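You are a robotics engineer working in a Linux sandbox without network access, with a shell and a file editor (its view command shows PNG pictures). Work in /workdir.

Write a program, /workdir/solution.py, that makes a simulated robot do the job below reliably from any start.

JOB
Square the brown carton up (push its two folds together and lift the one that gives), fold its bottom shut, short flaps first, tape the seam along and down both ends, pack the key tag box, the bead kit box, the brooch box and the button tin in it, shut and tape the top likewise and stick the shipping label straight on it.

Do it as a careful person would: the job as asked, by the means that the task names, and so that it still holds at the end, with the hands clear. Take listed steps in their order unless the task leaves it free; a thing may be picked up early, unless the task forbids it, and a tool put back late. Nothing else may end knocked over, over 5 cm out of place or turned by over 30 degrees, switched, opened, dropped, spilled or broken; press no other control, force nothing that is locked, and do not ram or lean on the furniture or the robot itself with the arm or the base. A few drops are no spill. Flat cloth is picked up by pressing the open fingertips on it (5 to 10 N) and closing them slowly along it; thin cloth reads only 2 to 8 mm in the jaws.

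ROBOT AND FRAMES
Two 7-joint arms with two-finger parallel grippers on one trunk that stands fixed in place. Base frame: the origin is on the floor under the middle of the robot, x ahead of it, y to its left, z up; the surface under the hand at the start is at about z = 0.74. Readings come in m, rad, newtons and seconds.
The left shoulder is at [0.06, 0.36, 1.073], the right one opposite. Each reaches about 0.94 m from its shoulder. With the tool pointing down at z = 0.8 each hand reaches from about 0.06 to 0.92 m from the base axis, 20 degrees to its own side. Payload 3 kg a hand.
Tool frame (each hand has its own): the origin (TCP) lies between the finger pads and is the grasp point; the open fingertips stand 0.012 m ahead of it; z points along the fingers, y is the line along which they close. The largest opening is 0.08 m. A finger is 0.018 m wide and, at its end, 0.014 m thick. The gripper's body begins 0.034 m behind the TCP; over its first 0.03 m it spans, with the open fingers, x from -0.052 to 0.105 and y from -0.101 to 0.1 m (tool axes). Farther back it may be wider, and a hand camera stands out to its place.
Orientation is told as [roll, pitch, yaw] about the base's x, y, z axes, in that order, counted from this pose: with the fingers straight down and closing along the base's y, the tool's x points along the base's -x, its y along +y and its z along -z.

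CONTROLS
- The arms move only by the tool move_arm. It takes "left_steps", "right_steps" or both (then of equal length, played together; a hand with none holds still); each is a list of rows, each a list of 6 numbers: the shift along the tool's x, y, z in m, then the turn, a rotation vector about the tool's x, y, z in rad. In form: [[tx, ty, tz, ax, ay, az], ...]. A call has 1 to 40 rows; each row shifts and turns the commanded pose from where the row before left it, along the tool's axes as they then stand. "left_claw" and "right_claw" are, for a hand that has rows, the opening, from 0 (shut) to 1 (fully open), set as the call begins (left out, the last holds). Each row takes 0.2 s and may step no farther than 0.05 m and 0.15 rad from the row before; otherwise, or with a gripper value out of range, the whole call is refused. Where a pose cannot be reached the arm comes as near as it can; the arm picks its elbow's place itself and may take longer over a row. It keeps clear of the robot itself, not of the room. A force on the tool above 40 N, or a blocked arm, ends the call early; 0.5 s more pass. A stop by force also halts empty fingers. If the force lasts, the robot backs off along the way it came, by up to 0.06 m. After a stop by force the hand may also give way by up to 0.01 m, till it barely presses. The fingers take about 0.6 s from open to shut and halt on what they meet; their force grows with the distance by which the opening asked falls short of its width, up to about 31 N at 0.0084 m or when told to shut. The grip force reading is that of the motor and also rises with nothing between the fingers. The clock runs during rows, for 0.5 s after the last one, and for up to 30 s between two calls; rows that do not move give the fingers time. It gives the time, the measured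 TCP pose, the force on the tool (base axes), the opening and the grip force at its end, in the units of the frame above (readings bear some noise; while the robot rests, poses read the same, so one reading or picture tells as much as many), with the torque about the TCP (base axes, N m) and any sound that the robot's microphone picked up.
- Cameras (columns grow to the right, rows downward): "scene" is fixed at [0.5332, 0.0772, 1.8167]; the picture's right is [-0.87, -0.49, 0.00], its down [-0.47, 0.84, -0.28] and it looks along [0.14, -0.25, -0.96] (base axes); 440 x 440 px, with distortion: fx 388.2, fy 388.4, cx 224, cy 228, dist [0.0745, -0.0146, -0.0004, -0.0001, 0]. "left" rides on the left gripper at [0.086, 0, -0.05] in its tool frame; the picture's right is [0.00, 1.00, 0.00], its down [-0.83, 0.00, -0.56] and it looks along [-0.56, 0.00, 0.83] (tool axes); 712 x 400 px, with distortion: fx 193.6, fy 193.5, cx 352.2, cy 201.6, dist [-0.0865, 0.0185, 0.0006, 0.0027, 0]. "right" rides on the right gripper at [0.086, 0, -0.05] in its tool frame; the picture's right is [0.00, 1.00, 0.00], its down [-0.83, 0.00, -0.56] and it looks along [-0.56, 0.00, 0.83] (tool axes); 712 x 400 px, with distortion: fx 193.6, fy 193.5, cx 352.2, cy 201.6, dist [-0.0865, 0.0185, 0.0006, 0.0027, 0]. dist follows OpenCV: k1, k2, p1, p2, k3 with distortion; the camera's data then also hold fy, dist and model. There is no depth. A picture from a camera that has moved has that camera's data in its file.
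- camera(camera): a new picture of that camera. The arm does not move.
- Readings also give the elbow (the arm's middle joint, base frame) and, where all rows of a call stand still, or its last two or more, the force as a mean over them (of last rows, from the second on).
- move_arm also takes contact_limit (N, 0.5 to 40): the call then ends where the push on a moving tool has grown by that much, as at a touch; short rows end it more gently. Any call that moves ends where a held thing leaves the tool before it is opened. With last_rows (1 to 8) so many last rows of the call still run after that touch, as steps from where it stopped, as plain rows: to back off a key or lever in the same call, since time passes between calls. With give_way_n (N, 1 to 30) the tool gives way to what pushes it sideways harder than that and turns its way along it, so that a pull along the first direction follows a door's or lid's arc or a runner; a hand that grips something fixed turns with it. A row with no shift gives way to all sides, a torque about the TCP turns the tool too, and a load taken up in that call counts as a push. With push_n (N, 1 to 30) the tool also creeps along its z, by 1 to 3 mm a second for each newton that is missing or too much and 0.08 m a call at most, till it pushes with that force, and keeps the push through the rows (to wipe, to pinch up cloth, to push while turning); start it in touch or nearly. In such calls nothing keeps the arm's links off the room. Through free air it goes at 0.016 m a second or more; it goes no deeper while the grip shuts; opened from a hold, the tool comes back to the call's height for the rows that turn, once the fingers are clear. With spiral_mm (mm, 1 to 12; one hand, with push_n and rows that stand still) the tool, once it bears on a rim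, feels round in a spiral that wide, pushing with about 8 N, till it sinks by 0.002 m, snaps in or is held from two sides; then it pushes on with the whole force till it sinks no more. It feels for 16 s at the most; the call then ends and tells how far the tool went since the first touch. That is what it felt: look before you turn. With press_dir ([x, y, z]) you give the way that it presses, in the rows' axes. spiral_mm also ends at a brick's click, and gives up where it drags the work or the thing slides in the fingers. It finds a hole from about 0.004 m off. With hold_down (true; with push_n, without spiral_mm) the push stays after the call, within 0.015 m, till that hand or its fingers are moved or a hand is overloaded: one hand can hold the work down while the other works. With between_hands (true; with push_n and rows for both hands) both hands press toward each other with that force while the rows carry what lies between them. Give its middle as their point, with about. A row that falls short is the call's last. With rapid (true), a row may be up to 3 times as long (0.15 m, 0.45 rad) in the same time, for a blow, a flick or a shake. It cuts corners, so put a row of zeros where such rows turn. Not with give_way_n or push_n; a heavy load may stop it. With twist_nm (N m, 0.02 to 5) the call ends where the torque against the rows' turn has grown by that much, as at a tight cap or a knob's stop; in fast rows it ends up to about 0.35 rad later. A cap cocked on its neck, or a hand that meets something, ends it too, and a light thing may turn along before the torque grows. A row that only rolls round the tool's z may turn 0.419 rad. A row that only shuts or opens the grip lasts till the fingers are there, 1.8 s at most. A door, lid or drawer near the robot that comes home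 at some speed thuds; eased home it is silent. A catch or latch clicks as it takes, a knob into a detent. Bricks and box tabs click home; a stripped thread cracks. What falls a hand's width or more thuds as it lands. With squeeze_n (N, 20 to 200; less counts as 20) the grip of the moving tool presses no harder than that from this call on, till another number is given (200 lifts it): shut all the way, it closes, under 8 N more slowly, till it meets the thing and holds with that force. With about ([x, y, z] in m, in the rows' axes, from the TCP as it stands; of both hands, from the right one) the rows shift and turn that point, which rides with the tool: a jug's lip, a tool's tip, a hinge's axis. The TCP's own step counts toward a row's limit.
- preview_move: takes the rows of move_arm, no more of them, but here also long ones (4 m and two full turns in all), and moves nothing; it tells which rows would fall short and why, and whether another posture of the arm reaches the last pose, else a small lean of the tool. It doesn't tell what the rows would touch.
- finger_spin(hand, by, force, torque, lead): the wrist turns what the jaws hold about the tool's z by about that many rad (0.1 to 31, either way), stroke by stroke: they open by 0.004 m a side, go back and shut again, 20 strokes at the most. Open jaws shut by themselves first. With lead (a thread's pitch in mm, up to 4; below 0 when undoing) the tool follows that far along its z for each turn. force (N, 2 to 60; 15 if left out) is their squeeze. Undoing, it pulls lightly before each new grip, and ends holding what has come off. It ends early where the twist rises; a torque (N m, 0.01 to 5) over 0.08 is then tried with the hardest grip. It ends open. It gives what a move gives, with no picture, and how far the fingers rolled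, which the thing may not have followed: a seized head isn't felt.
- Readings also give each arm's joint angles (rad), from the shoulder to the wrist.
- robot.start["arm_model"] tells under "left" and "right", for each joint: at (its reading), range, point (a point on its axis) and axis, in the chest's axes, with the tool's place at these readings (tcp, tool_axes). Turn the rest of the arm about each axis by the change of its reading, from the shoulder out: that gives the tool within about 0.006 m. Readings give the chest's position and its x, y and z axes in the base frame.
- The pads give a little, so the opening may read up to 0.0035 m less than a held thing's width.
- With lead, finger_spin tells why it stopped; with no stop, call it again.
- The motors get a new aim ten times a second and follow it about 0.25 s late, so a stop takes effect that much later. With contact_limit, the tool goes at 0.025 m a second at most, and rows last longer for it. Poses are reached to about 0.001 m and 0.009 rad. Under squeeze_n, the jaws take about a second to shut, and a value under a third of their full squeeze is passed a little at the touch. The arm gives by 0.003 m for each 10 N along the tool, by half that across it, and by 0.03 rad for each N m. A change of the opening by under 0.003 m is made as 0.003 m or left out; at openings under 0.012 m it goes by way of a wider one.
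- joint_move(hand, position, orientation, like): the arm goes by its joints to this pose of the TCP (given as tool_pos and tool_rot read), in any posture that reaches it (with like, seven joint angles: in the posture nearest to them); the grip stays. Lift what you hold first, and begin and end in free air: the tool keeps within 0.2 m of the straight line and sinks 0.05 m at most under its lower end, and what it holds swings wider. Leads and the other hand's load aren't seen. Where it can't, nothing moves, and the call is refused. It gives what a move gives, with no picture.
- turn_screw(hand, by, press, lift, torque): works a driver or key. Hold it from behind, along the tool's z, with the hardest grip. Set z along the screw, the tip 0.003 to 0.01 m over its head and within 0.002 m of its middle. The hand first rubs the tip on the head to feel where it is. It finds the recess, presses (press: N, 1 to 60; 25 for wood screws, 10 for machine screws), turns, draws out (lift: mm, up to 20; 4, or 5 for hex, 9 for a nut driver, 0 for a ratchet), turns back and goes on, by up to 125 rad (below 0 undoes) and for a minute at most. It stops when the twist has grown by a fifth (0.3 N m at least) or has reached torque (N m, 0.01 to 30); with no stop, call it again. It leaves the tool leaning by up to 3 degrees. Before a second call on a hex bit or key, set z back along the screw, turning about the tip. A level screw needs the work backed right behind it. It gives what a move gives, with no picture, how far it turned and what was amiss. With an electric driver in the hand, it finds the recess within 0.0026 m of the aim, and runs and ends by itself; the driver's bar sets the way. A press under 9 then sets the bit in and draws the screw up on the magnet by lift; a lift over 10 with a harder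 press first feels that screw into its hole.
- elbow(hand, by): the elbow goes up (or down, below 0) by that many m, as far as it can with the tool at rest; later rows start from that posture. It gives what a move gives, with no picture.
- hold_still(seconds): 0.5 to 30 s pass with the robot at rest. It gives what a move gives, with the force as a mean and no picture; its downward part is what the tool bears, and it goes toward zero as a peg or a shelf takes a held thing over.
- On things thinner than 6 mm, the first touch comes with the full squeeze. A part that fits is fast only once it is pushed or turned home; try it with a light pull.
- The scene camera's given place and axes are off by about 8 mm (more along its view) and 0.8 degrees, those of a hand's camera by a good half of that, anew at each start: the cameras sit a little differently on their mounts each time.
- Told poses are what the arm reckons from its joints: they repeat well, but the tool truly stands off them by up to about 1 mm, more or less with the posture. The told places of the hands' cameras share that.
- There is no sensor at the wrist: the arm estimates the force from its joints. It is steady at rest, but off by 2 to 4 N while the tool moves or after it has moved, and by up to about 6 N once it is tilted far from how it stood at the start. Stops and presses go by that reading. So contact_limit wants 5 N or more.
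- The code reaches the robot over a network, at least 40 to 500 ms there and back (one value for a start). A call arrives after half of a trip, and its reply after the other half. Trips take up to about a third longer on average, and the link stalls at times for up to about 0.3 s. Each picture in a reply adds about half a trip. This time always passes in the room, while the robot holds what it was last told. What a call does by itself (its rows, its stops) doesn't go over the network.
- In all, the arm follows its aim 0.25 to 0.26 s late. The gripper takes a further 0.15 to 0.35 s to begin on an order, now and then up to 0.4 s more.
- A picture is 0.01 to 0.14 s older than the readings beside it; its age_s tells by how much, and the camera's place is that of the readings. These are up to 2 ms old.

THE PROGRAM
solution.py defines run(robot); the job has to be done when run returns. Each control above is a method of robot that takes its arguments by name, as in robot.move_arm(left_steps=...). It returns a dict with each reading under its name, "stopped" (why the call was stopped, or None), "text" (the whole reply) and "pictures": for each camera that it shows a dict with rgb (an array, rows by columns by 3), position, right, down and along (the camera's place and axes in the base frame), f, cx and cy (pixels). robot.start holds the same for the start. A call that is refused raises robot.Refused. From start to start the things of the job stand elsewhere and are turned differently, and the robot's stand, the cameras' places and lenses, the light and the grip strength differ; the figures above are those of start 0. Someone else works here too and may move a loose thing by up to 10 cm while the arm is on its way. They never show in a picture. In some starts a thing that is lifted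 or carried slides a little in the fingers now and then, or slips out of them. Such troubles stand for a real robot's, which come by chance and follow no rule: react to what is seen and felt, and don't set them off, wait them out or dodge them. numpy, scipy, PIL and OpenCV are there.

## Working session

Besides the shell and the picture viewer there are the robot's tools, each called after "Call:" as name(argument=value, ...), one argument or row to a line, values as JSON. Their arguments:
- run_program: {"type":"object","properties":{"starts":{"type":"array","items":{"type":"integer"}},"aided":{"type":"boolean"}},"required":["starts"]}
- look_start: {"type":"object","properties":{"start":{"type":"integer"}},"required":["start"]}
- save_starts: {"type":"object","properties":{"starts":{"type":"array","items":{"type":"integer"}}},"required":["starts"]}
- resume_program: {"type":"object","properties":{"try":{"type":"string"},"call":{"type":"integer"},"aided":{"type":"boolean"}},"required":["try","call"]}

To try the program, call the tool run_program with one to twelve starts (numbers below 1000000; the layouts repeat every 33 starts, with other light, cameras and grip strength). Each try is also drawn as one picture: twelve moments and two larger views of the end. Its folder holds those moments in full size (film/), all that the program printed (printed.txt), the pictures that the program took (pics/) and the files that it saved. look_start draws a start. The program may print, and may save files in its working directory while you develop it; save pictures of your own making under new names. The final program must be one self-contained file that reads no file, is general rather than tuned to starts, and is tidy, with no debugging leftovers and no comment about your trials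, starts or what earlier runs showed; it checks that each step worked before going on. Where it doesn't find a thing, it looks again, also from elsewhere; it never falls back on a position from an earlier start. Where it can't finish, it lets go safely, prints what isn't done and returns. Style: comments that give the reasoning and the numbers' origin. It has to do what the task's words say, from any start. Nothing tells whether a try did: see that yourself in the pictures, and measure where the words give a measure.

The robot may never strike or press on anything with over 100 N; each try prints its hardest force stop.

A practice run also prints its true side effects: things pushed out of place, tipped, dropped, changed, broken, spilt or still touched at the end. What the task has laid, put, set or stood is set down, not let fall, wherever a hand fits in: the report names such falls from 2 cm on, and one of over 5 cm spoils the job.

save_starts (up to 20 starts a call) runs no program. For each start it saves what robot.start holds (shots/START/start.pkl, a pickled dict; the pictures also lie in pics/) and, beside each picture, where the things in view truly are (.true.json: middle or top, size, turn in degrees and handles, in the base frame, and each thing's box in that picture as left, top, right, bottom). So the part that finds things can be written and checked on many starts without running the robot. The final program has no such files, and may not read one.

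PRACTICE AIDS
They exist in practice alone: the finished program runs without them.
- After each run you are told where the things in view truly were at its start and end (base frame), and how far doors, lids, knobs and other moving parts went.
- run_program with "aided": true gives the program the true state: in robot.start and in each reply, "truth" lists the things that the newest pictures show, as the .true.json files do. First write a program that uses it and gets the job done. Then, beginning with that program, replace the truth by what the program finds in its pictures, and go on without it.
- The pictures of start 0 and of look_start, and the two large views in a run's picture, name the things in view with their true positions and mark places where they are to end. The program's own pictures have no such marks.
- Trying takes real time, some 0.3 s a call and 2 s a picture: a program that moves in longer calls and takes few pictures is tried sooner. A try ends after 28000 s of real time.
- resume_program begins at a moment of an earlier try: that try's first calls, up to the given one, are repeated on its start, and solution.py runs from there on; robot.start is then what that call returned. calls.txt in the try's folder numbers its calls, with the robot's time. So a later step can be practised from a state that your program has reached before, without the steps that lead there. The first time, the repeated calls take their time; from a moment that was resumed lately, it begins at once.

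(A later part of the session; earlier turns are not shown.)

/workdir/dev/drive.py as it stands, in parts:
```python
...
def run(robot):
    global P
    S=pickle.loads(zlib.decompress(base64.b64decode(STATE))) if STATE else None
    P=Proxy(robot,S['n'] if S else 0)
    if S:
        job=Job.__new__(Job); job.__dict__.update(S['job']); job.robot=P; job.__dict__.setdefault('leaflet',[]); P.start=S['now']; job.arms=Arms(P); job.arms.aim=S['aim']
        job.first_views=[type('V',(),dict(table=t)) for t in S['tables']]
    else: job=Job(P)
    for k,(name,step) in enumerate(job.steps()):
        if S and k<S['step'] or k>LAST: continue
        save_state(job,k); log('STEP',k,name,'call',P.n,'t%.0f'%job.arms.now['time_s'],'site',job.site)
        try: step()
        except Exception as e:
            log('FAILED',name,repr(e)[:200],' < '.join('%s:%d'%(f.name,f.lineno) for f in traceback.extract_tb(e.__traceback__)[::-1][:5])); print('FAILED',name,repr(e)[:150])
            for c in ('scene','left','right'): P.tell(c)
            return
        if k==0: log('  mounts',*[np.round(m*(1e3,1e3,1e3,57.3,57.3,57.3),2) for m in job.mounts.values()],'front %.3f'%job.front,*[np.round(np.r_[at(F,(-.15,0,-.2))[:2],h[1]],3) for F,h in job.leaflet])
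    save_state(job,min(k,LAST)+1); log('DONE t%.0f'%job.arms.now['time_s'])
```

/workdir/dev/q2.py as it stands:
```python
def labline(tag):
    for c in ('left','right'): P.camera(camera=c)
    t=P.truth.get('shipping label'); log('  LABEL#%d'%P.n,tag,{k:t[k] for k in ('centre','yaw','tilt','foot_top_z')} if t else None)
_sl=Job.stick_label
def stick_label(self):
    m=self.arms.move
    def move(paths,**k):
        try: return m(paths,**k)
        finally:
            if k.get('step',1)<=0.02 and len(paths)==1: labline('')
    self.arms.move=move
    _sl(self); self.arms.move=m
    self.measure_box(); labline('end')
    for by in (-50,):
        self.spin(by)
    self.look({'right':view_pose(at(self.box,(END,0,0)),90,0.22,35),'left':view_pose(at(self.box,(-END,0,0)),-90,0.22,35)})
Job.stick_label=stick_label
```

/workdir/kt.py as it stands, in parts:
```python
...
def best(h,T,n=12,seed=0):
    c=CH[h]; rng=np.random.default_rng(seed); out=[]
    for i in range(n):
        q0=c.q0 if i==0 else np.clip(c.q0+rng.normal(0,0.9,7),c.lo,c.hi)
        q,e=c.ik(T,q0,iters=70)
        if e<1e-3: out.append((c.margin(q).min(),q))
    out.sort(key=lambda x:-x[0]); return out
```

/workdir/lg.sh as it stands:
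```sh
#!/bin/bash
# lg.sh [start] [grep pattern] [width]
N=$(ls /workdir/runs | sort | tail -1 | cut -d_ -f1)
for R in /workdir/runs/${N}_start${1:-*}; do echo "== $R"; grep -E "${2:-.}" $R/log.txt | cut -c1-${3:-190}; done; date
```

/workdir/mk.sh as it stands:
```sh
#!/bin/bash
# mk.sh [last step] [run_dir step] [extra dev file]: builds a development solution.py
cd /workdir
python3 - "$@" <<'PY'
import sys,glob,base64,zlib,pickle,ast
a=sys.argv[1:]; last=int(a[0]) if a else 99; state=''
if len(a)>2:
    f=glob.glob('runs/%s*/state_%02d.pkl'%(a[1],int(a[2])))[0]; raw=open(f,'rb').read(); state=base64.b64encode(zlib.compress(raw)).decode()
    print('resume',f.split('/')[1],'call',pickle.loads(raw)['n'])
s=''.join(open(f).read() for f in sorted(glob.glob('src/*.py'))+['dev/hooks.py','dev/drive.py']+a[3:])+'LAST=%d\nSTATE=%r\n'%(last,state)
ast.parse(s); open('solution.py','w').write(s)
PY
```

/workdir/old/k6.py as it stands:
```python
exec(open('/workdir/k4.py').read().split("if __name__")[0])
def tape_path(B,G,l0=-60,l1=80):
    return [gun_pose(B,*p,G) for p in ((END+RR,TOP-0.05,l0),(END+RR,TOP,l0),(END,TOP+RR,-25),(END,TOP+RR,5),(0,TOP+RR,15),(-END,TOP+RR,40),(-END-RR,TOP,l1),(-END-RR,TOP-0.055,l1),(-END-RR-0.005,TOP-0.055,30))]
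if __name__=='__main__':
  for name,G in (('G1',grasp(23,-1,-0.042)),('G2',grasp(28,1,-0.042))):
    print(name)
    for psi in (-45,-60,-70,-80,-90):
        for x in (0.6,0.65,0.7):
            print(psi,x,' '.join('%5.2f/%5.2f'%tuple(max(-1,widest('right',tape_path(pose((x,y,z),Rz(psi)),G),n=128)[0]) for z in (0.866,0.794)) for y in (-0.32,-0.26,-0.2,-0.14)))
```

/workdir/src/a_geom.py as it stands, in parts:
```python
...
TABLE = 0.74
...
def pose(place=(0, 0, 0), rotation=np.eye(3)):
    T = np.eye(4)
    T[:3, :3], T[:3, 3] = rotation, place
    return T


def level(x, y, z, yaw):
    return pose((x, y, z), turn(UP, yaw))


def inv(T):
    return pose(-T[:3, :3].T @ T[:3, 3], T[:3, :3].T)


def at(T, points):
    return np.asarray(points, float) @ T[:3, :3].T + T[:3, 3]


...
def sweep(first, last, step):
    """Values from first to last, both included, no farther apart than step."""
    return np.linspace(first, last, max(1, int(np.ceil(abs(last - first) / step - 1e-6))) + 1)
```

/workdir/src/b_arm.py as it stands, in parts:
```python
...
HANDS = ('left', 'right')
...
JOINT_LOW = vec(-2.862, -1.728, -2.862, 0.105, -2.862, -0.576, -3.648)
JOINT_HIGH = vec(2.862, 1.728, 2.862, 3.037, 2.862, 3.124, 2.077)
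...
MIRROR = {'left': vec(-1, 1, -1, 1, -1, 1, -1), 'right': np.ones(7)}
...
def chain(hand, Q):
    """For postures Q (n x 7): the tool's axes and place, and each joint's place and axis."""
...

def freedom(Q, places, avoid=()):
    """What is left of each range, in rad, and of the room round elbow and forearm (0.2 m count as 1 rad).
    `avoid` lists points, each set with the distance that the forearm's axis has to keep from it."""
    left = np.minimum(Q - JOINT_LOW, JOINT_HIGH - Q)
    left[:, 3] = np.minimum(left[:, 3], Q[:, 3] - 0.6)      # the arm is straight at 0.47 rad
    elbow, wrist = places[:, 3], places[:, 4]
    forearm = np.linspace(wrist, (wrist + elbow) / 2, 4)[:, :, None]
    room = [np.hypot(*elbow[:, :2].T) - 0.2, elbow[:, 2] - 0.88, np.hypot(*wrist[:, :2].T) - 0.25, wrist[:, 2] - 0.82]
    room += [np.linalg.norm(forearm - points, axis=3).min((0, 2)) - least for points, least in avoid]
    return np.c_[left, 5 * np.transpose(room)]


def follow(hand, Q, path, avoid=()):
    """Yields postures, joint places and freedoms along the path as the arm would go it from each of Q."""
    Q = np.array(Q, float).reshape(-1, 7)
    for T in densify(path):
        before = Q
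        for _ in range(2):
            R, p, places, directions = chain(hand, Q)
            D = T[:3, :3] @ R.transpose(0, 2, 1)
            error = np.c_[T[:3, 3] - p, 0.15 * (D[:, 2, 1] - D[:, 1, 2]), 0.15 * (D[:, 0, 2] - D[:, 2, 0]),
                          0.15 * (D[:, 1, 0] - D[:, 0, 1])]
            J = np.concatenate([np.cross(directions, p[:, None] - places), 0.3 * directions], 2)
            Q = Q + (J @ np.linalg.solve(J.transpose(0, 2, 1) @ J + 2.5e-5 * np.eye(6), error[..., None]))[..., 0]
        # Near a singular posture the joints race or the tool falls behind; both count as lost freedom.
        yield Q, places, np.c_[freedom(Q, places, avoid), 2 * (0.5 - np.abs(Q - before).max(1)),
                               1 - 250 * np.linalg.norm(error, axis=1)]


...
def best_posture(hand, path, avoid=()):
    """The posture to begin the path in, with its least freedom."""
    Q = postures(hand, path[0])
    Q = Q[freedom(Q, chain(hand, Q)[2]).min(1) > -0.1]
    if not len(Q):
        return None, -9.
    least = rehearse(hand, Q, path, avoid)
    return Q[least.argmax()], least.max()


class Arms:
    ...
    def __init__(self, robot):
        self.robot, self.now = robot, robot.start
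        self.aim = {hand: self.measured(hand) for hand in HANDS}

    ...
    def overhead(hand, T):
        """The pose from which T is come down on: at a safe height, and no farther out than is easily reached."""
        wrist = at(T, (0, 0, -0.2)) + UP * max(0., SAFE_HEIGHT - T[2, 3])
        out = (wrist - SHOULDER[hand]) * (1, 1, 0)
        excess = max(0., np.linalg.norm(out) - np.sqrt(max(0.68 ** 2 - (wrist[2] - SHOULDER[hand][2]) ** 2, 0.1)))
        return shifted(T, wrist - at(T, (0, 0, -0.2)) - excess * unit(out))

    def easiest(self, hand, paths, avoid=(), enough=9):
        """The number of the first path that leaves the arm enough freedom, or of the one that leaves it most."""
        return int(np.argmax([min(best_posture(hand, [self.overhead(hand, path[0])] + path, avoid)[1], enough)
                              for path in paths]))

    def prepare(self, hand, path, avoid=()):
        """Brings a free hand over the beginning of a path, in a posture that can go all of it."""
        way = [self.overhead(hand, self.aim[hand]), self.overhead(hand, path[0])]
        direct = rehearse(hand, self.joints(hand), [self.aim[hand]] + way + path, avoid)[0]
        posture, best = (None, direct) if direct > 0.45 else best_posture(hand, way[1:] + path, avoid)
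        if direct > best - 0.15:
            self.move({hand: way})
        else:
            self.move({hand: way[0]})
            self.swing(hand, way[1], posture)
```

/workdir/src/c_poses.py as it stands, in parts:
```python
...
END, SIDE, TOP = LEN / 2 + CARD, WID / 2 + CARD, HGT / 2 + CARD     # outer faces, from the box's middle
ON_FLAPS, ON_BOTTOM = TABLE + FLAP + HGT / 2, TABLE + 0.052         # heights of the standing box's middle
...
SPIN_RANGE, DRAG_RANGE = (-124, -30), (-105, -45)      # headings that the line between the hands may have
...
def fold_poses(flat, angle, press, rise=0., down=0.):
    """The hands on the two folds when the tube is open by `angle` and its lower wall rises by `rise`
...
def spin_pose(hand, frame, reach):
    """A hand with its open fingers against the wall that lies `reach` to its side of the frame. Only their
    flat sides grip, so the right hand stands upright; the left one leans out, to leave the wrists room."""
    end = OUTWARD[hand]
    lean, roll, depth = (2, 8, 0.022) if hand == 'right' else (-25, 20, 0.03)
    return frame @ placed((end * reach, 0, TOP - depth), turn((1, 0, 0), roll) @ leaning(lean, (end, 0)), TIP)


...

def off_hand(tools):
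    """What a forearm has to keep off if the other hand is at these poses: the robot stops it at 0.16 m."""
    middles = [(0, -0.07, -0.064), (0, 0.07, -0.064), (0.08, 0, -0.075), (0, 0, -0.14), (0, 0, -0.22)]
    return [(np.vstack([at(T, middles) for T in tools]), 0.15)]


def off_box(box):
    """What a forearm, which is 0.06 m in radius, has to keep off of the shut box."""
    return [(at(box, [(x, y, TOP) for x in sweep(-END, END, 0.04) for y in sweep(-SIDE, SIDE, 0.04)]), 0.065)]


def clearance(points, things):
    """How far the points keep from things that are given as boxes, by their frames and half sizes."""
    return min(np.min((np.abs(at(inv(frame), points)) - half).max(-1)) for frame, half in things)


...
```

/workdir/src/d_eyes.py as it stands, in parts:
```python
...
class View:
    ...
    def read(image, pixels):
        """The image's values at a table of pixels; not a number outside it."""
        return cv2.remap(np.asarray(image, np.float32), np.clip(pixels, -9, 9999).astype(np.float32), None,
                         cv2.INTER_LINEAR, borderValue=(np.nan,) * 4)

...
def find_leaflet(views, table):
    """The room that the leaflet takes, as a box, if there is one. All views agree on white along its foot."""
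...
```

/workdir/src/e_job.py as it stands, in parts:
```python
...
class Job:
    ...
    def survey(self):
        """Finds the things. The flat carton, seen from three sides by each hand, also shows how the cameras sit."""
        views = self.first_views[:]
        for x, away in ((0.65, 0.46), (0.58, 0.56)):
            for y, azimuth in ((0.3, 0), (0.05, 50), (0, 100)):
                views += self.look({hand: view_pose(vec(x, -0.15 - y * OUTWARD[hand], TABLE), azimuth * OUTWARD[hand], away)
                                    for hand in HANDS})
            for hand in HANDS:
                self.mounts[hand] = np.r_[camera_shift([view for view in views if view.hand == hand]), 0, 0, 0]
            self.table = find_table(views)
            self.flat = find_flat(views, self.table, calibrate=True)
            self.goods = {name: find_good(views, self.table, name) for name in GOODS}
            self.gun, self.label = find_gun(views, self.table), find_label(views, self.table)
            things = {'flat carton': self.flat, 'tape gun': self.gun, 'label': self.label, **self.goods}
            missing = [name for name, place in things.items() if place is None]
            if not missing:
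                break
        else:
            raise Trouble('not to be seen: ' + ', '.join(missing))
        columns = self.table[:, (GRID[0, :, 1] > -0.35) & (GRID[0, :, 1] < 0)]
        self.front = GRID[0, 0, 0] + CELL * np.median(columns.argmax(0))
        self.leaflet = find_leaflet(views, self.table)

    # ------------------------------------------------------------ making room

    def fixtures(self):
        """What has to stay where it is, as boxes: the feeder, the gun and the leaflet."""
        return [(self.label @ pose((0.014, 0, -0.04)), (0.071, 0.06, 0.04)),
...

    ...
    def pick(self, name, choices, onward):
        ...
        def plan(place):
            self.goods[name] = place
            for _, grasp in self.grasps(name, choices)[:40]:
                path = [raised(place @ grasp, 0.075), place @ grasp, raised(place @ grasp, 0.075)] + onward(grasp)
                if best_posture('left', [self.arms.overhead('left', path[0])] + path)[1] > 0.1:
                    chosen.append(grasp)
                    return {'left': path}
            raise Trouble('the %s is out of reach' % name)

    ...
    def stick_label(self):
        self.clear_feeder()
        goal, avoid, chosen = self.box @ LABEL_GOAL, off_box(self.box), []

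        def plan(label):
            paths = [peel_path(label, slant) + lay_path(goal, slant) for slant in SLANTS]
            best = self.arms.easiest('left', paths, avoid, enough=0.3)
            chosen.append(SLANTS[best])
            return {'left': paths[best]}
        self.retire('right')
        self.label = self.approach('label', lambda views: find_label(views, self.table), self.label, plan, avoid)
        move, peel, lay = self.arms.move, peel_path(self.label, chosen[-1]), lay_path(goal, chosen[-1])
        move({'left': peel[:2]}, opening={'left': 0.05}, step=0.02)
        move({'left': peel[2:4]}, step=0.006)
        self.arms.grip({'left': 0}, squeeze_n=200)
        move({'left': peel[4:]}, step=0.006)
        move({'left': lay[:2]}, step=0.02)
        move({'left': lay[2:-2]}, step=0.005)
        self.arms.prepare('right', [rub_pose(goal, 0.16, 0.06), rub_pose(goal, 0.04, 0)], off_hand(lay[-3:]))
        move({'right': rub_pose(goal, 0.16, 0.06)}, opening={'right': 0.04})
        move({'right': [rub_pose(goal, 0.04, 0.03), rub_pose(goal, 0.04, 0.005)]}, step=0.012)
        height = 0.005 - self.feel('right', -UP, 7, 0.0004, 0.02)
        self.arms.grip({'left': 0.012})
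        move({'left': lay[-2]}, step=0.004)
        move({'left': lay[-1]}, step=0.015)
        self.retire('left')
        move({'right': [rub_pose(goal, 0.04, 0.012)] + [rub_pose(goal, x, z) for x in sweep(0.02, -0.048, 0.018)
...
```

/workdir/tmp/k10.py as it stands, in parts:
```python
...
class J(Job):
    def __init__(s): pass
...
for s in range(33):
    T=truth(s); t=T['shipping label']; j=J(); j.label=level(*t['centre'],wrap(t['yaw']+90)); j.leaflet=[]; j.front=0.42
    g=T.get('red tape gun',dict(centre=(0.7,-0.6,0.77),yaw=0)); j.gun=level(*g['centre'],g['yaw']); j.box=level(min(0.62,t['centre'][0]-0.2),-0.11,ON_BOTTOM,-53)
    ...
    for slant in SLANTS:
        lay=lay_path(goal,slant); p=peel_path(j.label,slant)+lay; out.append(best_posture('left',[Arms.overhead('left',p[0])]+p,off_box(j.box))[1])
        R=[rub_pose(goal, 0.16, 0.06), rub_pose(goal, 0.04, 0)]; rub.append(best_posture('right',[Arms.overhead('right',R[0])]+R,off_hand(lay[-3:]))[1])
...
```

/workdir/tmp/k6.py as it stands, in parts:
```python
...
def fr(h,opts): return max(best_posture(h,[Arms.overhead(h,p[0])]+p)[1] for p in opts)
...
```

View /workdir/tmp/a.png

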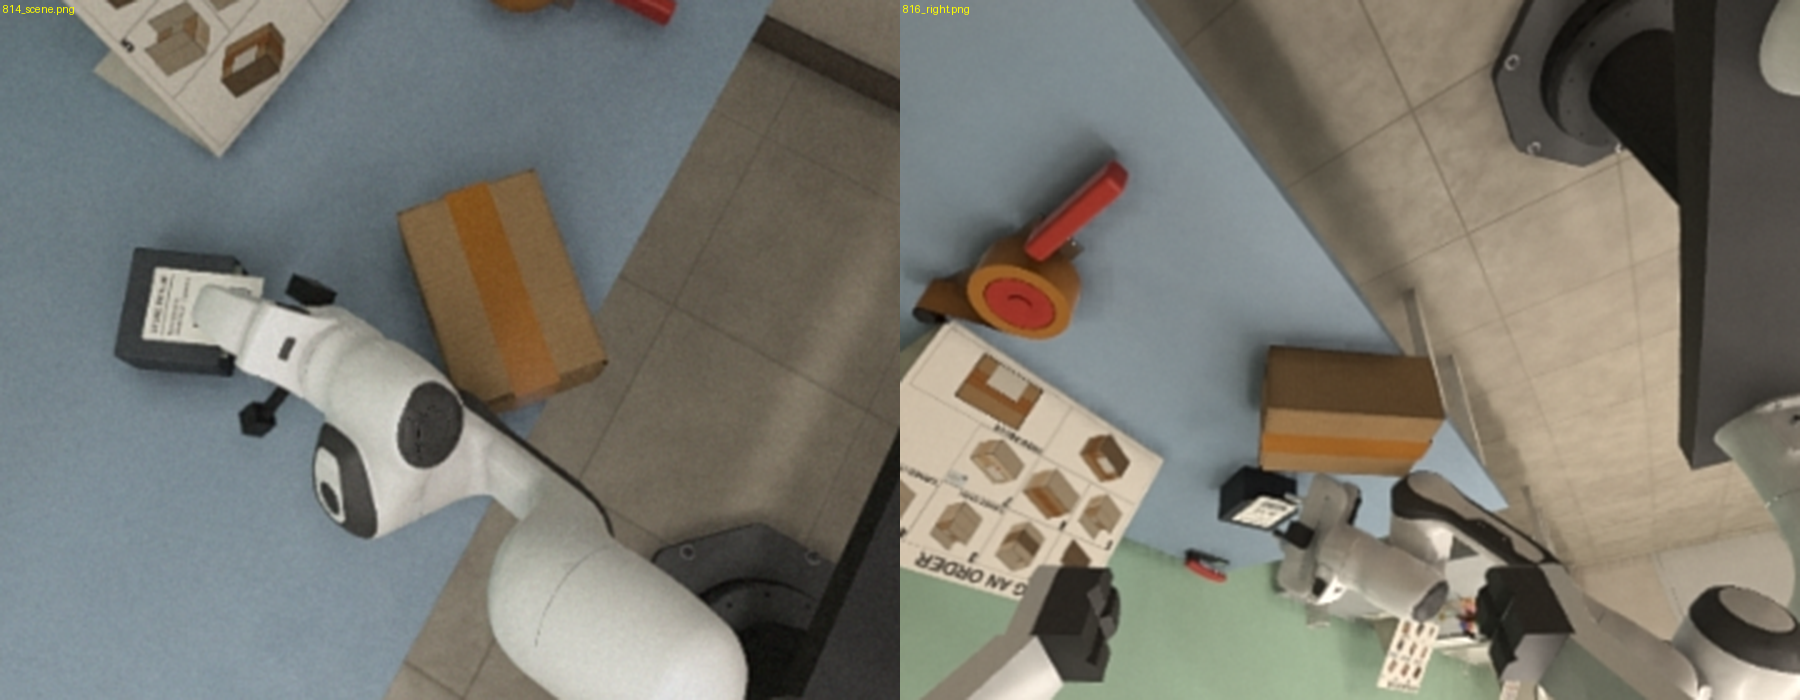

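```bash
cd /workdir && cat tmp/k6.py | head -30; python3 tmp/k6.py > tmp/before.txt 2>&1; python3 - <<'E'
p='src/b_arm.py'; s=open(p).read()
a=s.index("def freedom("); b=s.index("def follow(")
s=s[:a]+'''def freedom(hand, Q, avoid=()):
    """What is left of each range, in rad, and of the room round elbow and forearm (0.2 m count as 1 rad): the
    room to the trunk, to the table and to the boxes in `avoid`, each given by its frame and half sizes."""
    left = np.minimum(Q - JOINT_LOW, JOINT_HIGH - Q)
    left[:, 3] = np.minimum(left[:, 3], Q[:, 3] - 0.6)      # the arm is straight at 0.47 rad
    _, _, places, directions = chain(hand, Q)
    elbow, wrist = places[:, 3], places[:, 4]
    # The forearm is 0.05 m thick round these points; toward the wrist it is cranked to the inner side.
    forearm = np.array([wrist + MIRROR[hand][0] * (aside * directions[:, 5] - back * directions[:, 4])
                        for back, aside in ((0, -0.02), (0, 0.08), (0.1, 0.07), (0.2, 0.04))])
    room = [np.hypot(*elbow[:, :2].T) - 0.2, elbow[:, 2] - 0.88, np.hypot(*wrist[:, :2].T) - 0.25,
            forearm[..., 2].min(0) - TABLE - 0.05]
    room += [np.linalg.norm(np.maximum(np.abs(at(inv(frame), forearm)) - half, 0), axis=2).min(0) - 0.05
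             for frame, half in avoid]
    return np.c_[left, 5 * np.transpose(room)]


'''+s[b:]
s=s.replace("np.c_[freedom(Q, places, avoid), 2 *","np.c_[freedom(hand, Q, avoid), 2 *")
s=s.replace("Q[freedom(Q, chain(hand, Q)[2]).min(1) > -0.1]","Q[freedom(hand, Q).min(1) > -0.1]")
s=s.replace("        self.robot, self.now = robot, robot.start\n","        self.robot, self.now, self.fixtures = robot, robot.start, []\n")
s=s.replace("""        return int(np.argmax([min(best_posture(hand, [self.overhead(hand, path[0])] + path, avoid)[1], enough)
                              for path in paths]))""","""        return int(np.argmax([min(self.ease(hand, path, avoid), enough) for path in paths]))""")
s=s.replace("    def easiest(self,",'''    def ease(self, hand, path, avoid=()):
        """The freedom that a path leaves the arm at best."""
        return best_posture(hand, [self.overhead(hand, path[0])] + path, [*self.fixtures, *avoid])[1]

    def easiest(self,''')
s=s.replace("""        way = [self.overhead(hand, self.aim[hand]), self.overhead(hand, path[0])]
""","""        way, avoid = [self.overhead(hand, self.aim[hand]), self.overhead(hand, path[0])], [*self.fixtures, *avoid]
""")
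open(p,'w').write(s)
p='src/c_poses.py'; s=open(p).read()
a=s.index("def off_hand("); b=s.index("def clearance(")
s=s[:a]+'''def hand_boxes(tools):
    """Body, camera and wrist of a hand at these poses, with the 0.01 m that the robot keeps its arms apart."""
    return [(T @ pose((x, 0, z)), half) for T in tools for x, z, half in (
        (0, -0.067, (0.045, 0.11, 0.045)), (0.05, -0.075, (0.07, 0.035, 0.035)), (0, -0.18, (0.06, 0.06, 0.09)))]


'''+s[b:]
open(p,'w').write(s)
p='src/e_job.py'; s=open(p).read()
s=s.replace("off_box(self.box)","[(self.box, (END, SIDE, TOP))]").replace("off_hand(lay[-3:])","hand_boxes(lay[-3:])")
s=s.replace("if best_posture('left', [self.arms.overhead('left', path[0])] + path)[1] > 0.1:","if self.arms.ease('left', path) > 0.1:")
s=s.replace("        self.leaflet = find_leaflet(views, self.table)\n","        self.leaflet = find_leaflet(views, self.table)\n        self.arms.fixtures = self.fixtures()\n")
open(p,'w').write(s)
p='dev/drive.py'; s=open(p).read()
s=s.replace("job.arms.aim=S['aim']","job.arms.aim=S['aim']; job.arms.fixtures=job.fixtures() if S['step'] else []")
open(p,'w').write(s)
p='tmp/k10.py'; s=open(p).read()
s=s.replace("off_box(j.box)","[(j.box,(END,SIDE,TOP))]+j.fixtures()").replace("off_hand(","hand_boxes(").replace("j.front=0.42","j.front=0.53 if s==0 else 0.42")
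open(p,'w').write(s)
E
python3 tmp/k6.py > tmp/after.txt 2>&1; paste -d'\n' tmp/before.txt tmp/after.txt | cut -c1-200 | head -40; python3 tmp/k10.py | cut -c1-75
```

```text
exec(open('/workdir/kk.py').read())
import sys
def fr(h,opts): return max(best_posture(h,[Arms.overhead(h,p[0])]+p)[1] for p in opts)
def site(x,y,yaw):
    o={}; C=level(x,y,TABLE,WORK_YAW); U=level(x,y,ON_FLAPS,yaw); B=level(x,y,ON_BOTTOM,yaw); ly=rolled(raised(C,SIDE),90)
    for n,(a,b,al) in dict(R0=(ly,U,0.02),RA=(rolled(U,180),ly,-0.02),RB=(ly,B,0.035)).items():
        o[n]=tuple(fr(h,roll_paths(h,a,b,al)) for h in HANDS)
    o['flap']=tuple(fr('right',[[flap_pose(X,f,a) for f in FLAPS for a in (0,90)]]) for X in (U,B))
    o['tape']=tuple(fr('right',[[T@GUN_GRIP for T in tape_way(X)]]) for X in (U,B))
    o['hold']=(fr('left',[[hold_pose(B,0)]]),fr('right',[[brace_pose(B,0)]]))
    o['lid']=(fr('left',[[opening_pose(B,a) for a in (0,-60,-125)]]),fr('left',[[raising_pose(B,a) for a in (-100,-40,50)]]))
    o['pack']=(fr('left',[[packing_pose(B,-0.02,0.22,8),packing_pose(B,0,0.05,8),packing_pose(B,-0.045,0.05,12)]]),)
    return o
for x,y in ((0.62,-0.11),(0.56,-0.08),(0.66,-0.08)):
    for yaw in (-87,-75,-65,-53):
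        print(x,y,yaw,' '.join(k+' '+'/'.join('%.1f'%u for u in v) for k,v in site(x,y,yaw).items()),flush=True)
Traceback (most recent call last):
Traceback (most recent call last):
  File "/workdir/tmp/k6.py", line 16, in <module>
  File "/workdir/tmp/k6.py", line 16, in <module>
    print(x,y,yaw,' '.join(k+' '+'/'.join('%.1f'%u for u in v) for k,v in site(x,y,yaw).items()),flush=True)
  File "/workdir/tmp/k6.py", line 12, in site
  File "/workdir/tmp/k6.py", line 12, in site
    o['pack']=(fr('left',[[packing_pose(B,-0.02,0.22,8),packing_pose(B,0,0.05,8),packing_pose(B,-0.045,0.05,12)]]),)
TypeError: packing_pose() takes 3 positional arguments but 4 were given
TypeError: packing_pose() takes 3 positional arguments but 4 were given
0 [ 0.64 -0.18] [ -0.14   0.09 -33.65   0.15] [0.12 0.18 0.12 0.28] [0.02  
1 [ 0.58 -0.14] [0.64 0.14 0.52 0.17] [0.18 0.22 0.14 0.31] [0.086 0.102 0.
2 [ 0.58 -0.14] [0.54 0.37 0.52 0.24] [0.18 0.22 0.14 0.31] [0.134 0.168 0.
3 [ 0.58 -0.14] [0.48 0.37 0.53 0.29] [0.18 0.22 0.14 0.31] [0.121 0.143 0.
4 [ 0.58 -0.14] [0.55 0.22 0.53 0.16] [0.18 0.22 0.14 0.31] [0.036 0.05  0.
5 [ 0.58 -0.14] [0.58 0.34 0.52 0.24] [0.18 0.22 0.14 0.31] [0.192 0.237 0.
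6 [ 0.58 -0.14] [0.5  0.37 0.32 0.35] [0.18 0.22 0.14 0.31] [0.02  0.022 0.
7 [ 0.58 -0.14] [0.36 0.2  0.28 0.27] [0.18 0.22 0.14 0.31] [0.188 0.2   0.
8 [ 0.56 -0.18] [0.41 0.43 0.32 0.32] [0.15 0.23 0.13 0.32] [0.02  0.022 0.
9 [ 0.58 -0.14] [0.55 0.37 0.52 0.1 ] [0.18 0.22 0.14 0.31] [0.098 0.116 0.
10 [ 0.56 -0.16] [0.4  0.38 0.27 0.35] [0.15 0.23 0.13 0.32] [0.02  0.022 0
11 [ 0.58 -0.14] [0.34 0.36 0.45 0.18] [0.18 0.22 0.14 0.31] [0.133 0.147 0
12 [ 0.58 -0.14] [0.29 0.23 0.37 0.24] [0.18 0.22 0.14 0.31] [0.255 0.279 0
13 [ 0.58 -0.16] [0.56 0.47 0.51 0.27] [0.14 0.22 0.12 0.31] [0.035 0.044 0
14 [ 0.56 -0.16] [0.37 0.22 0.31 0.45] [0.15 0.23 0.13 0.32] [0.02  0.022 0
15 [ 0.58 -0.14] [0.51 0.31 0.52 0.24] [0.18 0.22 0.14 0.31] [0.129 0.15  0
16 [ 0.58 -0.14] [0.26 0.2  0.24 0.41] [0.18 0.22 0.14 0.31] [0.02  0.022 0
17 [ 0.58 -0.14] [0.37 0.3  0.36 0.23] [0.18 0.22 0.14 0.31] [0.047 0.046 0
18 [ 0.58 -0.14] [0.53 0.4  0.51 0.27] [0.18 0.22 0.14 0.31] [0.087 0.104 0
19 [ 0.52 -0.2 ] [ 0.27  0.12 -1.66  0.17] [0.15 0.23 0.13 0.32] [0.02  0.0
20 [ 0.58 -0.14] [0.51 0.26 0.53 0.14] [0.18 0.22 0.14 0.31] [0.051 0.068 0
21 [ 0.58 -0.14] [0.45 0.15 0.45 0.27] [0.18 0.22 0.14 0.31] [0.12  0.134 0
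22 [ 0.52 -0.24] [0.4  0.51 0.22 0.16] [0.15 0.22 0.13 0.28] [0.02  0.033 0
23 [ 0.58 -0.14] [0.3  0.33 0.33 0.23] [0.18 0.22 0.14 0.31] [0.037 0.045 0
24 [ 0.58 -0.16] [ 0.3   0.32 -0.02  0.35] [0.14 0.22 0.12 0.31] [0.02  0.0
25 [ 0.58 -0.16] [0.48 0.13 0.3  0.23] [0.14 0.22 0.12 0.31] [0.039 0.056 0
26 [ 0.58 -0.16] [0.48 0.14 0.28 0.25] [0.14 0.22 0.12 0.31] [0.033 0.052 0
27 [ 0.58 -0.14] [0.37 0.39 0.43 0.36] [0.18 0.22 0.14 0.31] [0.141 0.169 0
28 [ 0.58 -0.14] [0.48 0.31 0.53 0.24] [0.18 0.22 0.14 0.31] [0.179 0.205 0
29 [ 0.58 -0.14] [0.41 0.24 0.48 0.29] [0.18 0.22 0.14 0.31] [0.06  0.075 0
30 [ 0.58 -0.14] [0.55 0.36 0.52 0.24] [0.18 0.22 0.14 0.31] [0.107 0.121 0
31 [ 0.58 -0.14] [0.51 0.41 0.52 0.24] [0.18 0.22 0.14 0.31] [0.097 0.11  0
32 [ 0.58 -0.14] [0.53 0.36 0.53 0.3 ] [0.18 0.22 0.14 0.31] [0.046 0.058 0
```

```bash
cd /workdir && sed -i "s/if direct > best - 0.15:/if direct > best - min(0.15, abs(best) \/ 4):/" src/b_arm.py && python3 - <<'E'
p='tmp/k6.py'; s=open(p).read()
s=s.replace("    o['pack']=","    #o['pack']=").replace("for yaw in (-87,-75,-65,-53):","for yaw in (-87,-53):").replace("((0.62,-0.11),(0.56,-0.08),(0.66,-0.08))","((0.62,-0.11),(0.54,-0.1),(0.52,-0.2),(0.66,-0.08))").replace("(-100,-40,50)","(-100,-40,10)")
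s=s.replace("    return o","    o['spin']=tuple(fr(h,[[spin_pose(h,level(x,y,ON_BOTTOM,a),END) for a in sweep(*SPIN_RANGE,15)]]) for h in HANDS)\n    o['sq']=tuple(fr(h,[[fold_poses(C,a,0.003)[h] for a in range(0,136,5)][:n]]) for h,n in (('left',22),('right',28)))\n    return o").replace("'%.1f'","'%.2f'")
open(p,'w').write(s)
E
python3 tmp/k6.py; ./mk.sh 10 102_start0 10 dev/q2.py
```

```text
0.62 -0.11 -87 R0 0.73/0.67 RA 0.59/0.68 RB 0.69/0.67 flap 0.29/0.23 tape 0.12/-0.02 hold 0.52/0.87 lid 0.79/0.71 spin 0.33/0.65 sq 0.74/0.80
0.62 -0.11 -53 R0 0.28/-5.79 RA 0.08/0.41 RB 0.21/-8.34 flap -0.00/-0.00 tape 0.68/0.71 hold 0.56/0.91 lid 0.47/0.33 spin 0.33/0.65 sq 0.74/0.80
0.54 -0.1 -87 R0 0.62/0.73 RA 0.57/0.60 RB 0.58/0.74 flap 0.37/0.34 tape 0.11/-0.00 hold 0.37/0.69 lid 0.62/0.43 spin 0.39/0.49 sq 0.70/0.69
0.54 -0.1 -53 R0 0.18/0.58 RA -0.06/0.72 RB 0.18/0.46 flap -0.10/-0.04 tape 0.22/0.03 hold 0.48/0.89 lid 0.15/0.16 spin 0.39/0.49 sq 0.70/0.69
0.52 -0.2 -87 R0 0.74/0.76 RA 0.38/0.70 RB 0.72/0.74 flap 0.12/0.19 tape 0.07/0.07 hold 0.37/0.60 lid 0.54/0.39 spin 0.38/0.37 sq 0.70/0.63
0.52 -0.2 -53 R0 -0.07/0.63 RA -0.48/0.73 RB -0.08/0.56 flap 0.02/0.06 tape 0.46/0.44 hold 0.54/0.87 lid 0.17/0.22 spin 0.38/0.37 sq 0.70/0.63
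0.66 -0.08 -87 R0 0.69/0.68 RA 0.61/0.65 RB 0.66/0.66 flap 0.26/0.23 tape 0.08/-0.06 hold 0.61/0.90 lid 0.86/0.78 spin 0.19/0.56 sq 0.78/0.76
0.66 -0.08 -53 R0 0.39/-29.64 RA 0.21/-0.94 RB 0.42/-64.08 flap 0.12/0.12 tape 0.65/0.71 hold 0.62/0.80 lid 0.42/0.44 spin 0.19/0.56 sq 0.78/0.76
resume 102_start0 call 721
```

Call:
resume_program(
  try="102_start0",
  call=721,
  aided=true,
)

```text
start 0: the program ran to its end; ended at 1558 s after 89 calls; force stops 0; side effects: none; picture: runs/105_start0/film.png
truly, at the start (base frame, m): brown carton middle [0.649, -0.188, 0.742], turned -71.0 degrees; key tag box middle [0.736, 0.196, 0.754], turned 87.0 degrees; brown carton inside top [0.607, -0.202, 0.818], turned -71.0 degrees; bead kit box middle [0.615, -0.005, 0.757], turned 81.0 degrees; brooch box middle [0.767, 0.011, 0.756], turned -52.0 degrees; button tin middle [0.624, 0.091, 0.754], turned 59.0 degrees; shipping label middle [0.886, 0.009, 0.815], turned -65.0 degrees; brown carton left bottom flap middle [0.557, -0.182, 0.748], turned to 0.0 degrees (shut 90.0, open 0.0); brown carton front bottom flap middle [0.565, -0.216, 0.742], turned to 0.0 degrees (shut 90.0, open 0.0); brown carton back bottom flap middle [0.613, -0.358, 0.751], turned to 0.0 degrees (shut 90.0, open 0.0); brown carton left wall middle [0.637, -0.154, 0.748], turned to 2.0 degrees (shut 90.0, open 0.0); brown carton back wall middle [0.697, -0.329, 0.751], turned to 178.0 degrees (shut 90.0, open 0.0); brown carton left top flap middle [0.718, -0.127, 0.748], turned to 0.0 degrees (shut 90.0, open 0.0); brown carton front top flap middle [0.733, -0.159, 0.742], turned to 0.0 degrees (shut 90.0, open 0.0); brown carton back top flap middle [0.781, -0.301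, 0.751], turned to 0.0 degrees (shut 90.0, open 0.0); label feeder middle [0.91, 0.02, 0.777], turned -65.0 degrees
truly, at the end (base frame, m): brown carton middle [0.699, -0.16, 0.792], turned -91.0 degrees; shipping label middle [0.586, -0.16, 0.845], turned 179.0 degrees; brown carton left top flap middle [0.623, -0.086, 0.839], turned to 89.9 degrees (shut 90.0, open 0.0); brown carton right top flap middle [0.621, -0.233, 0.839], turned to 89.9 degrees (shut 90.0, open 0.0); brown carton left wall middle [0.623, -0.048, 0.792], turned to 89.4 degrees (shut 90.0, open 0.0); brown carton right wall middle [0.621, -0.272, 0.792], turned to 89.4 degrees (shut 90.0, open 0.0); brown carton front top flap middle [0.661, -0.159, 0.843], turned to 90.2 degrees (shut 90.0, open 0.0); brown carton back top flap middle [0.584, -0.16, 0.843], turned to 90.3 degrees (shut 90.0, open 0.0); brown carton back wall middle [0.545, -0.16, 0.792], turned to 90.6 degrees (shut 90.0, open 0.0); red tape gun middle [0.774, -0.559, 0.769], turned 1.0 degrees; label feeder middle [0.91, 0.02, 0.777], turned -65.0 degrees
truly, parts that move: brown carton left bottom flap turns from 90 (shut) to 0 (open) degrees: 0 at the start, 0 to 0 on the way, 0 at the end; brown carton front bottom flap turns from 90 (shut) to 0 (open) degrees: 0 at the start, 0 to 0 on the way, 0 at the end; brown carton back bottom flap turns from 90 (shut) to 0 (open) degrees: 0 at the start, 0 to 0 on the way, 0 at the end; brown carton left wall turns from 90 (shut) to 0 (open) degrees: 2 at the start, 2 to 89.4 on the way, 89.4 at the end; brown carton back wall turns from 90 (shut) to 0 (open) degrees: 178 at the start, 90.6 to 178 on the way, 90.6 at the end; brown carton left top flap turns from 90 (shut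) to 0 (open) degrees: 0 at the start, 0 to 90 on the way, 89.9 at the end; brown carton front top flap turns from 90 (shut) to 0 (open) degrees: 0 at the start, 0 to 90.3 on the way, 90.2 at the end; brown carton back top flap turns from 90 (shut) to 0 (open) degrees: 0 at the start, 0 to 90.3 on the way, 90.3 at the end
```

```bash
cd /workdir && ./lg.sh 0 . 130 | tail -n +16 | head -56; ls runs/105_start0/pics/*.png | sed 's/.*\///' | tr '\n' ' '
```

```text
  SEE#736 box at [0.621 -0.158 -39.252] skew 1 flaps [90 90 89 89] e 0.4 0.4 -1.2 s0.69 true z0.792 [90 90 90 90] walls [89 91 89]
#737 t1446  R [0.435 -0.591 1.161] F[0.5 -1.3 -1.2] w0.0800 
#738 t1447  R [0.434 -0.59 1.161] F[1.1 -1.8 -1.2] w0.0800 
#739 t1448  L [0.515 -0.011 1.107] F[1.8 1.4 -0.5] w0.0796 
#740 t1452 joint_move L [0.778 -0.016 1.101] F[-1.2 0.6 -0.5] w0.0796 q[-0.38 1.11 1.43 1.51 -1.95 1.01 0.03] 
#741 t1453  L [0.796 -0.028 0.952] F[-1.3 2 -0.3] w0.0796 
  SEE#742 label at [0.887 0.011 24.332] e 1.4 1.6 -0.7 s0.91
#743 t1455  L [0.796 -0.025 0.873] F[0.8 0.6 -1.1] w0.0504 
  LABEL#745  {'centre': [0.886, 0.009, 0.815], 'yaw': -65.0, 'tilt': 0, 'foot_top_z': [0.814, 0.816]}
#746 t1458  L [0.843 -0.004 0.832] F[-2.1 1.1 0.3] w0.0504 
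  LABEL#748  {'centre': [0.886, 0.009, 0.815], 'yaw': -65.0, 'tilt': 0, 'foot_top_z': [0.814, 0.816]}
#749 t1460  L [0.846 -0.002 0.839] F[0.8 1.7 10.3] w0.0004 
#750 t1465  L [0.859 0.005 0.962] F[0.1 0.9 -0.8] w0.0004 
  LABEL#752  {'centre': [0.894, 0.013, 0.919], 'yaw': -66.0, 'tilt': 52, 'foot_top_z': [0.875, 0.963]}
#753 t1470  L [0.592 -0.172 0.937] F[-0.6 0.7 -2.8] w0.0004 
  LABEL#755  {'centre': [0.615, -0.2, 0.893], 'yaw': -130.0, 'tilt': 52, 'foot_top_z': [0.85, 0.937]}
#756 t1474  L [0.57 -0.153 0.876] F[0.6 -0.6 1.9] w0.0004 
  LABEL#758  {'centre': [0.603, -0.189, 0.86], 'yaw': -130.0, 'tilt': 2, 'foot_top_z': [0.844, 0.876]}
#759 t1475  R [0.435 -0.59 1.161] F[-0.9 -0.7 -0.5] w0.0800 
#760 t1479 joint_move R [0.651 -0.285 1.1] F[-1 -1.5 -1.2] w0.0800 q[-0.97 1.01 1.6 1.54 -0.67 1.71 -1.84] 
#761 t1480  R [0.72 -0.282 0.92] F[-1 -1.6 -0.4] w0.0399 
#762 t1484  R [0.627 -0.206 0.865] F[0.6 -1.9 0.2] w0.0399 
  LABEL#764  {'centre': [0.602, -0.188, 0.86], 'yaw': -130.0, 'tilt': 0, 'foot_top_z': [0.844, 0.876]}
#765 t1485  R [0.628 -0.206 0.866] F[0.7 -1.7 0.1] w0.0399 
#766 t1486  R [0.627 -0.206 0.863] F[0.8 -0.7 0.7] w0.0399 
#767 t1487  R [0.627 -0.206 0.86] F[-0.1 -2.1 0.2] w0.0399 
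#768 t1488  R [0.627 -0.206 0.86] F[-1 -2.6 6.5] w0.0401 
#769 t1490  L [0.569 -0.152 0.876] F[0.4 0.6 -1.4] w0.0124 
#770 t1492  L [0.542 -0.131 0.875] F[0.8 -2.2 -2.3] w0.0124 
  LABEL#772  {'centre': [0.596, -0.183, 0.845], 'yaw': -130.0, 'tilt': 0, 'foot_top_z': [0.844, 0.846]}
#773 t1495  L [0.481 -0.081 0.955] F[0.1 0.9 -2] w0.0124 
  LABEL#775  {'centre': [0.596, -0.183, 0.845], 'yaw': -130.0, 'tilt': 0, 'foot_top_z': [0.844, 0.846]}
#776 t1499  L [0.433 0.27 1.16] F[-0.2 -0.6 -1.6] w0.0124 
#777 t1500  L [0.432 0.27 1.161] F[-0.3 -1 -1.5] w0.0800 
#778 t1509  R [0.573 -0.162 0.86] F[0.1 -2 5.9] w0.0401 
#779 t1512  R [0.559 -0.151 0.872] F[-0.3 -1.4 -1.4] w0.0399 
  LABEL#781  {'centre': [0.596, -0.183, 0.845], 'yaw': -130.0, 'tilt': 0, 'foot_top_z': [0.845, 0.845]}
#782 t1517  R [0.435 -0.59 1.16] F[-0.2 -0.7 -0.7] w0.0399 
#783 t1518  R [0.435 -0.59 1.161] F[-0.7 -1.1 0.4] w0.0800 
#784 t1522  L [0.514 -0.007 1.106] F[-0.1 0.2 -1.1] w0.0800 
#785 t1524  R [0.517 -0.307 1.107] F[0.2 -1.7 -1.8] w0.0800 
#786 t1525  L [0.514 -0.008 1.106] F[0.7 0.3 -1.4] w0.0800 R [0.517 -0.307 1.107] F[0.3 -1.3 -1.7] w0.0800 
  SEE#788 box at [0.619 -0.154 -39.393] skew 1 flaps [90 89 89 89] e 0.6 -0.1 -1.1 s0.62 true z0.792 [90 90 90 90] walls [89 91 89
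  LABEL#790 end {'centre': [0.596, -0.183, 0.845], 'yaw': -130.0, 'tilt': 0, 'foot_top_z': [0.845, 0.845]}
#791 t1526  L [0.514 -0.008 1.106] F[0.6 0.4 -1.4] w0.0800 
#792 t1528 joint_move L [0.488 -0.05 1.1] F[0 2.2 -0.1] w0.0800 q[-0.77 0.4 1.73 2.13 -1.06 0.96 0.73] 
#793 t1531  R [0.72 -0.262 1.1] F[-0.1 -1.2 -1.3] w0.0800 
#794 t1533  L [0.511 -0.069 0.893] F[-0.9 1 0] w0.0601 R [0.719 -0.239 0.907] F[-1.6 -0.7 -0.1] w0.0601 
#795 t1535  L [0.511 -0.069 0.822] F[-1.7 1.6 -1.1] w0.0601 R [0.72 -0.239 0.836] F[-0.2 -2.2 -0.5] w0.0601 
#796 t1536  L [0.52 -0.076 0.821] F[-10.6 9.1 -1.4] w0.0601 R [0.712 -0.234 0.838] F[8.2 -8.8 -1.6] w0.0601 
#797 t1538  L [0.617 -0.033 0.822] F[-0.4 12.8 -1.9] w0.0601 R [0.621 -0.282 0.837] F[0.1 -12 0.5] w0.0601 
#798 t1539  L [0.616 -0.023 0.823] F[0.1 0.2 -2.2] w0.0601 R [0.62 -0.292 0.837] F[0 0.4 -1.4] w0.0601 
#799 t1541  L [0.616 -0.018 0.893] F[0.5 0.6 -2.3] w0.0601 R [0.62 -0.297 0.907] F[-0.5 -0.9 -1] w0.0601 
#800 t1544  R [0.515 -0.31 1.107] F[-0.8 -1.7 -1.4] w0.0601 
#801 t1547  L [0.515 -0.01 1.106] F[1.6 -0.1 -1.5] w0.0601 
#802 t1548  L [0.515 -0.01 1.106] F[1.7 -0.1 -1.5] w0.0800 R [0.515 -0.31 1.107] F[0.2 -1.5 -0.7] w0.0800 
786_left.png 800_left.png 801_right.png 807_left.png 809_left.png 810_right.png 812_left.png 813_right.png 816_left.png 817_right.png 819_left.png 820_right.png 822_left.png 823_right.png 828_left.png 829_right.png 837_left.png 838_right.png 840_left.png 841_right.png 846_left.png 847_right.png 853_left.png 854_right.png 855_left.png 856_right.png 869_left.png 870_right.png 875_right.png 876_left.png 
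```

```bash
cd /workdir && ls && wc -l src/*.py && ls -d tries/* 2>/dev/null | tail -5; ls | head -50
```

```text
col.py
dev
kk.py
kt.py
last.sh
lay.py
lg.sh
lq.sh
mk.sh
old
pics
plans.py
rec.py
runs
shots
solution.py
src
start0
tab.py
tmp
v.py
  126 src/a_geom.py
  213 src/b_arm.py
  243 src/c_poses.py
  319 src/d_eyes.py
  598 src/e_job.py
 1499 total
col.py
dev
kk.py
kt.py
last.sh
lay.py
lg.sh
lq.sh
mk.sh
old
pics
plans.py
rec.py
runs
shots
solution.py
src
start0
tab.py
tmp
v.py
```

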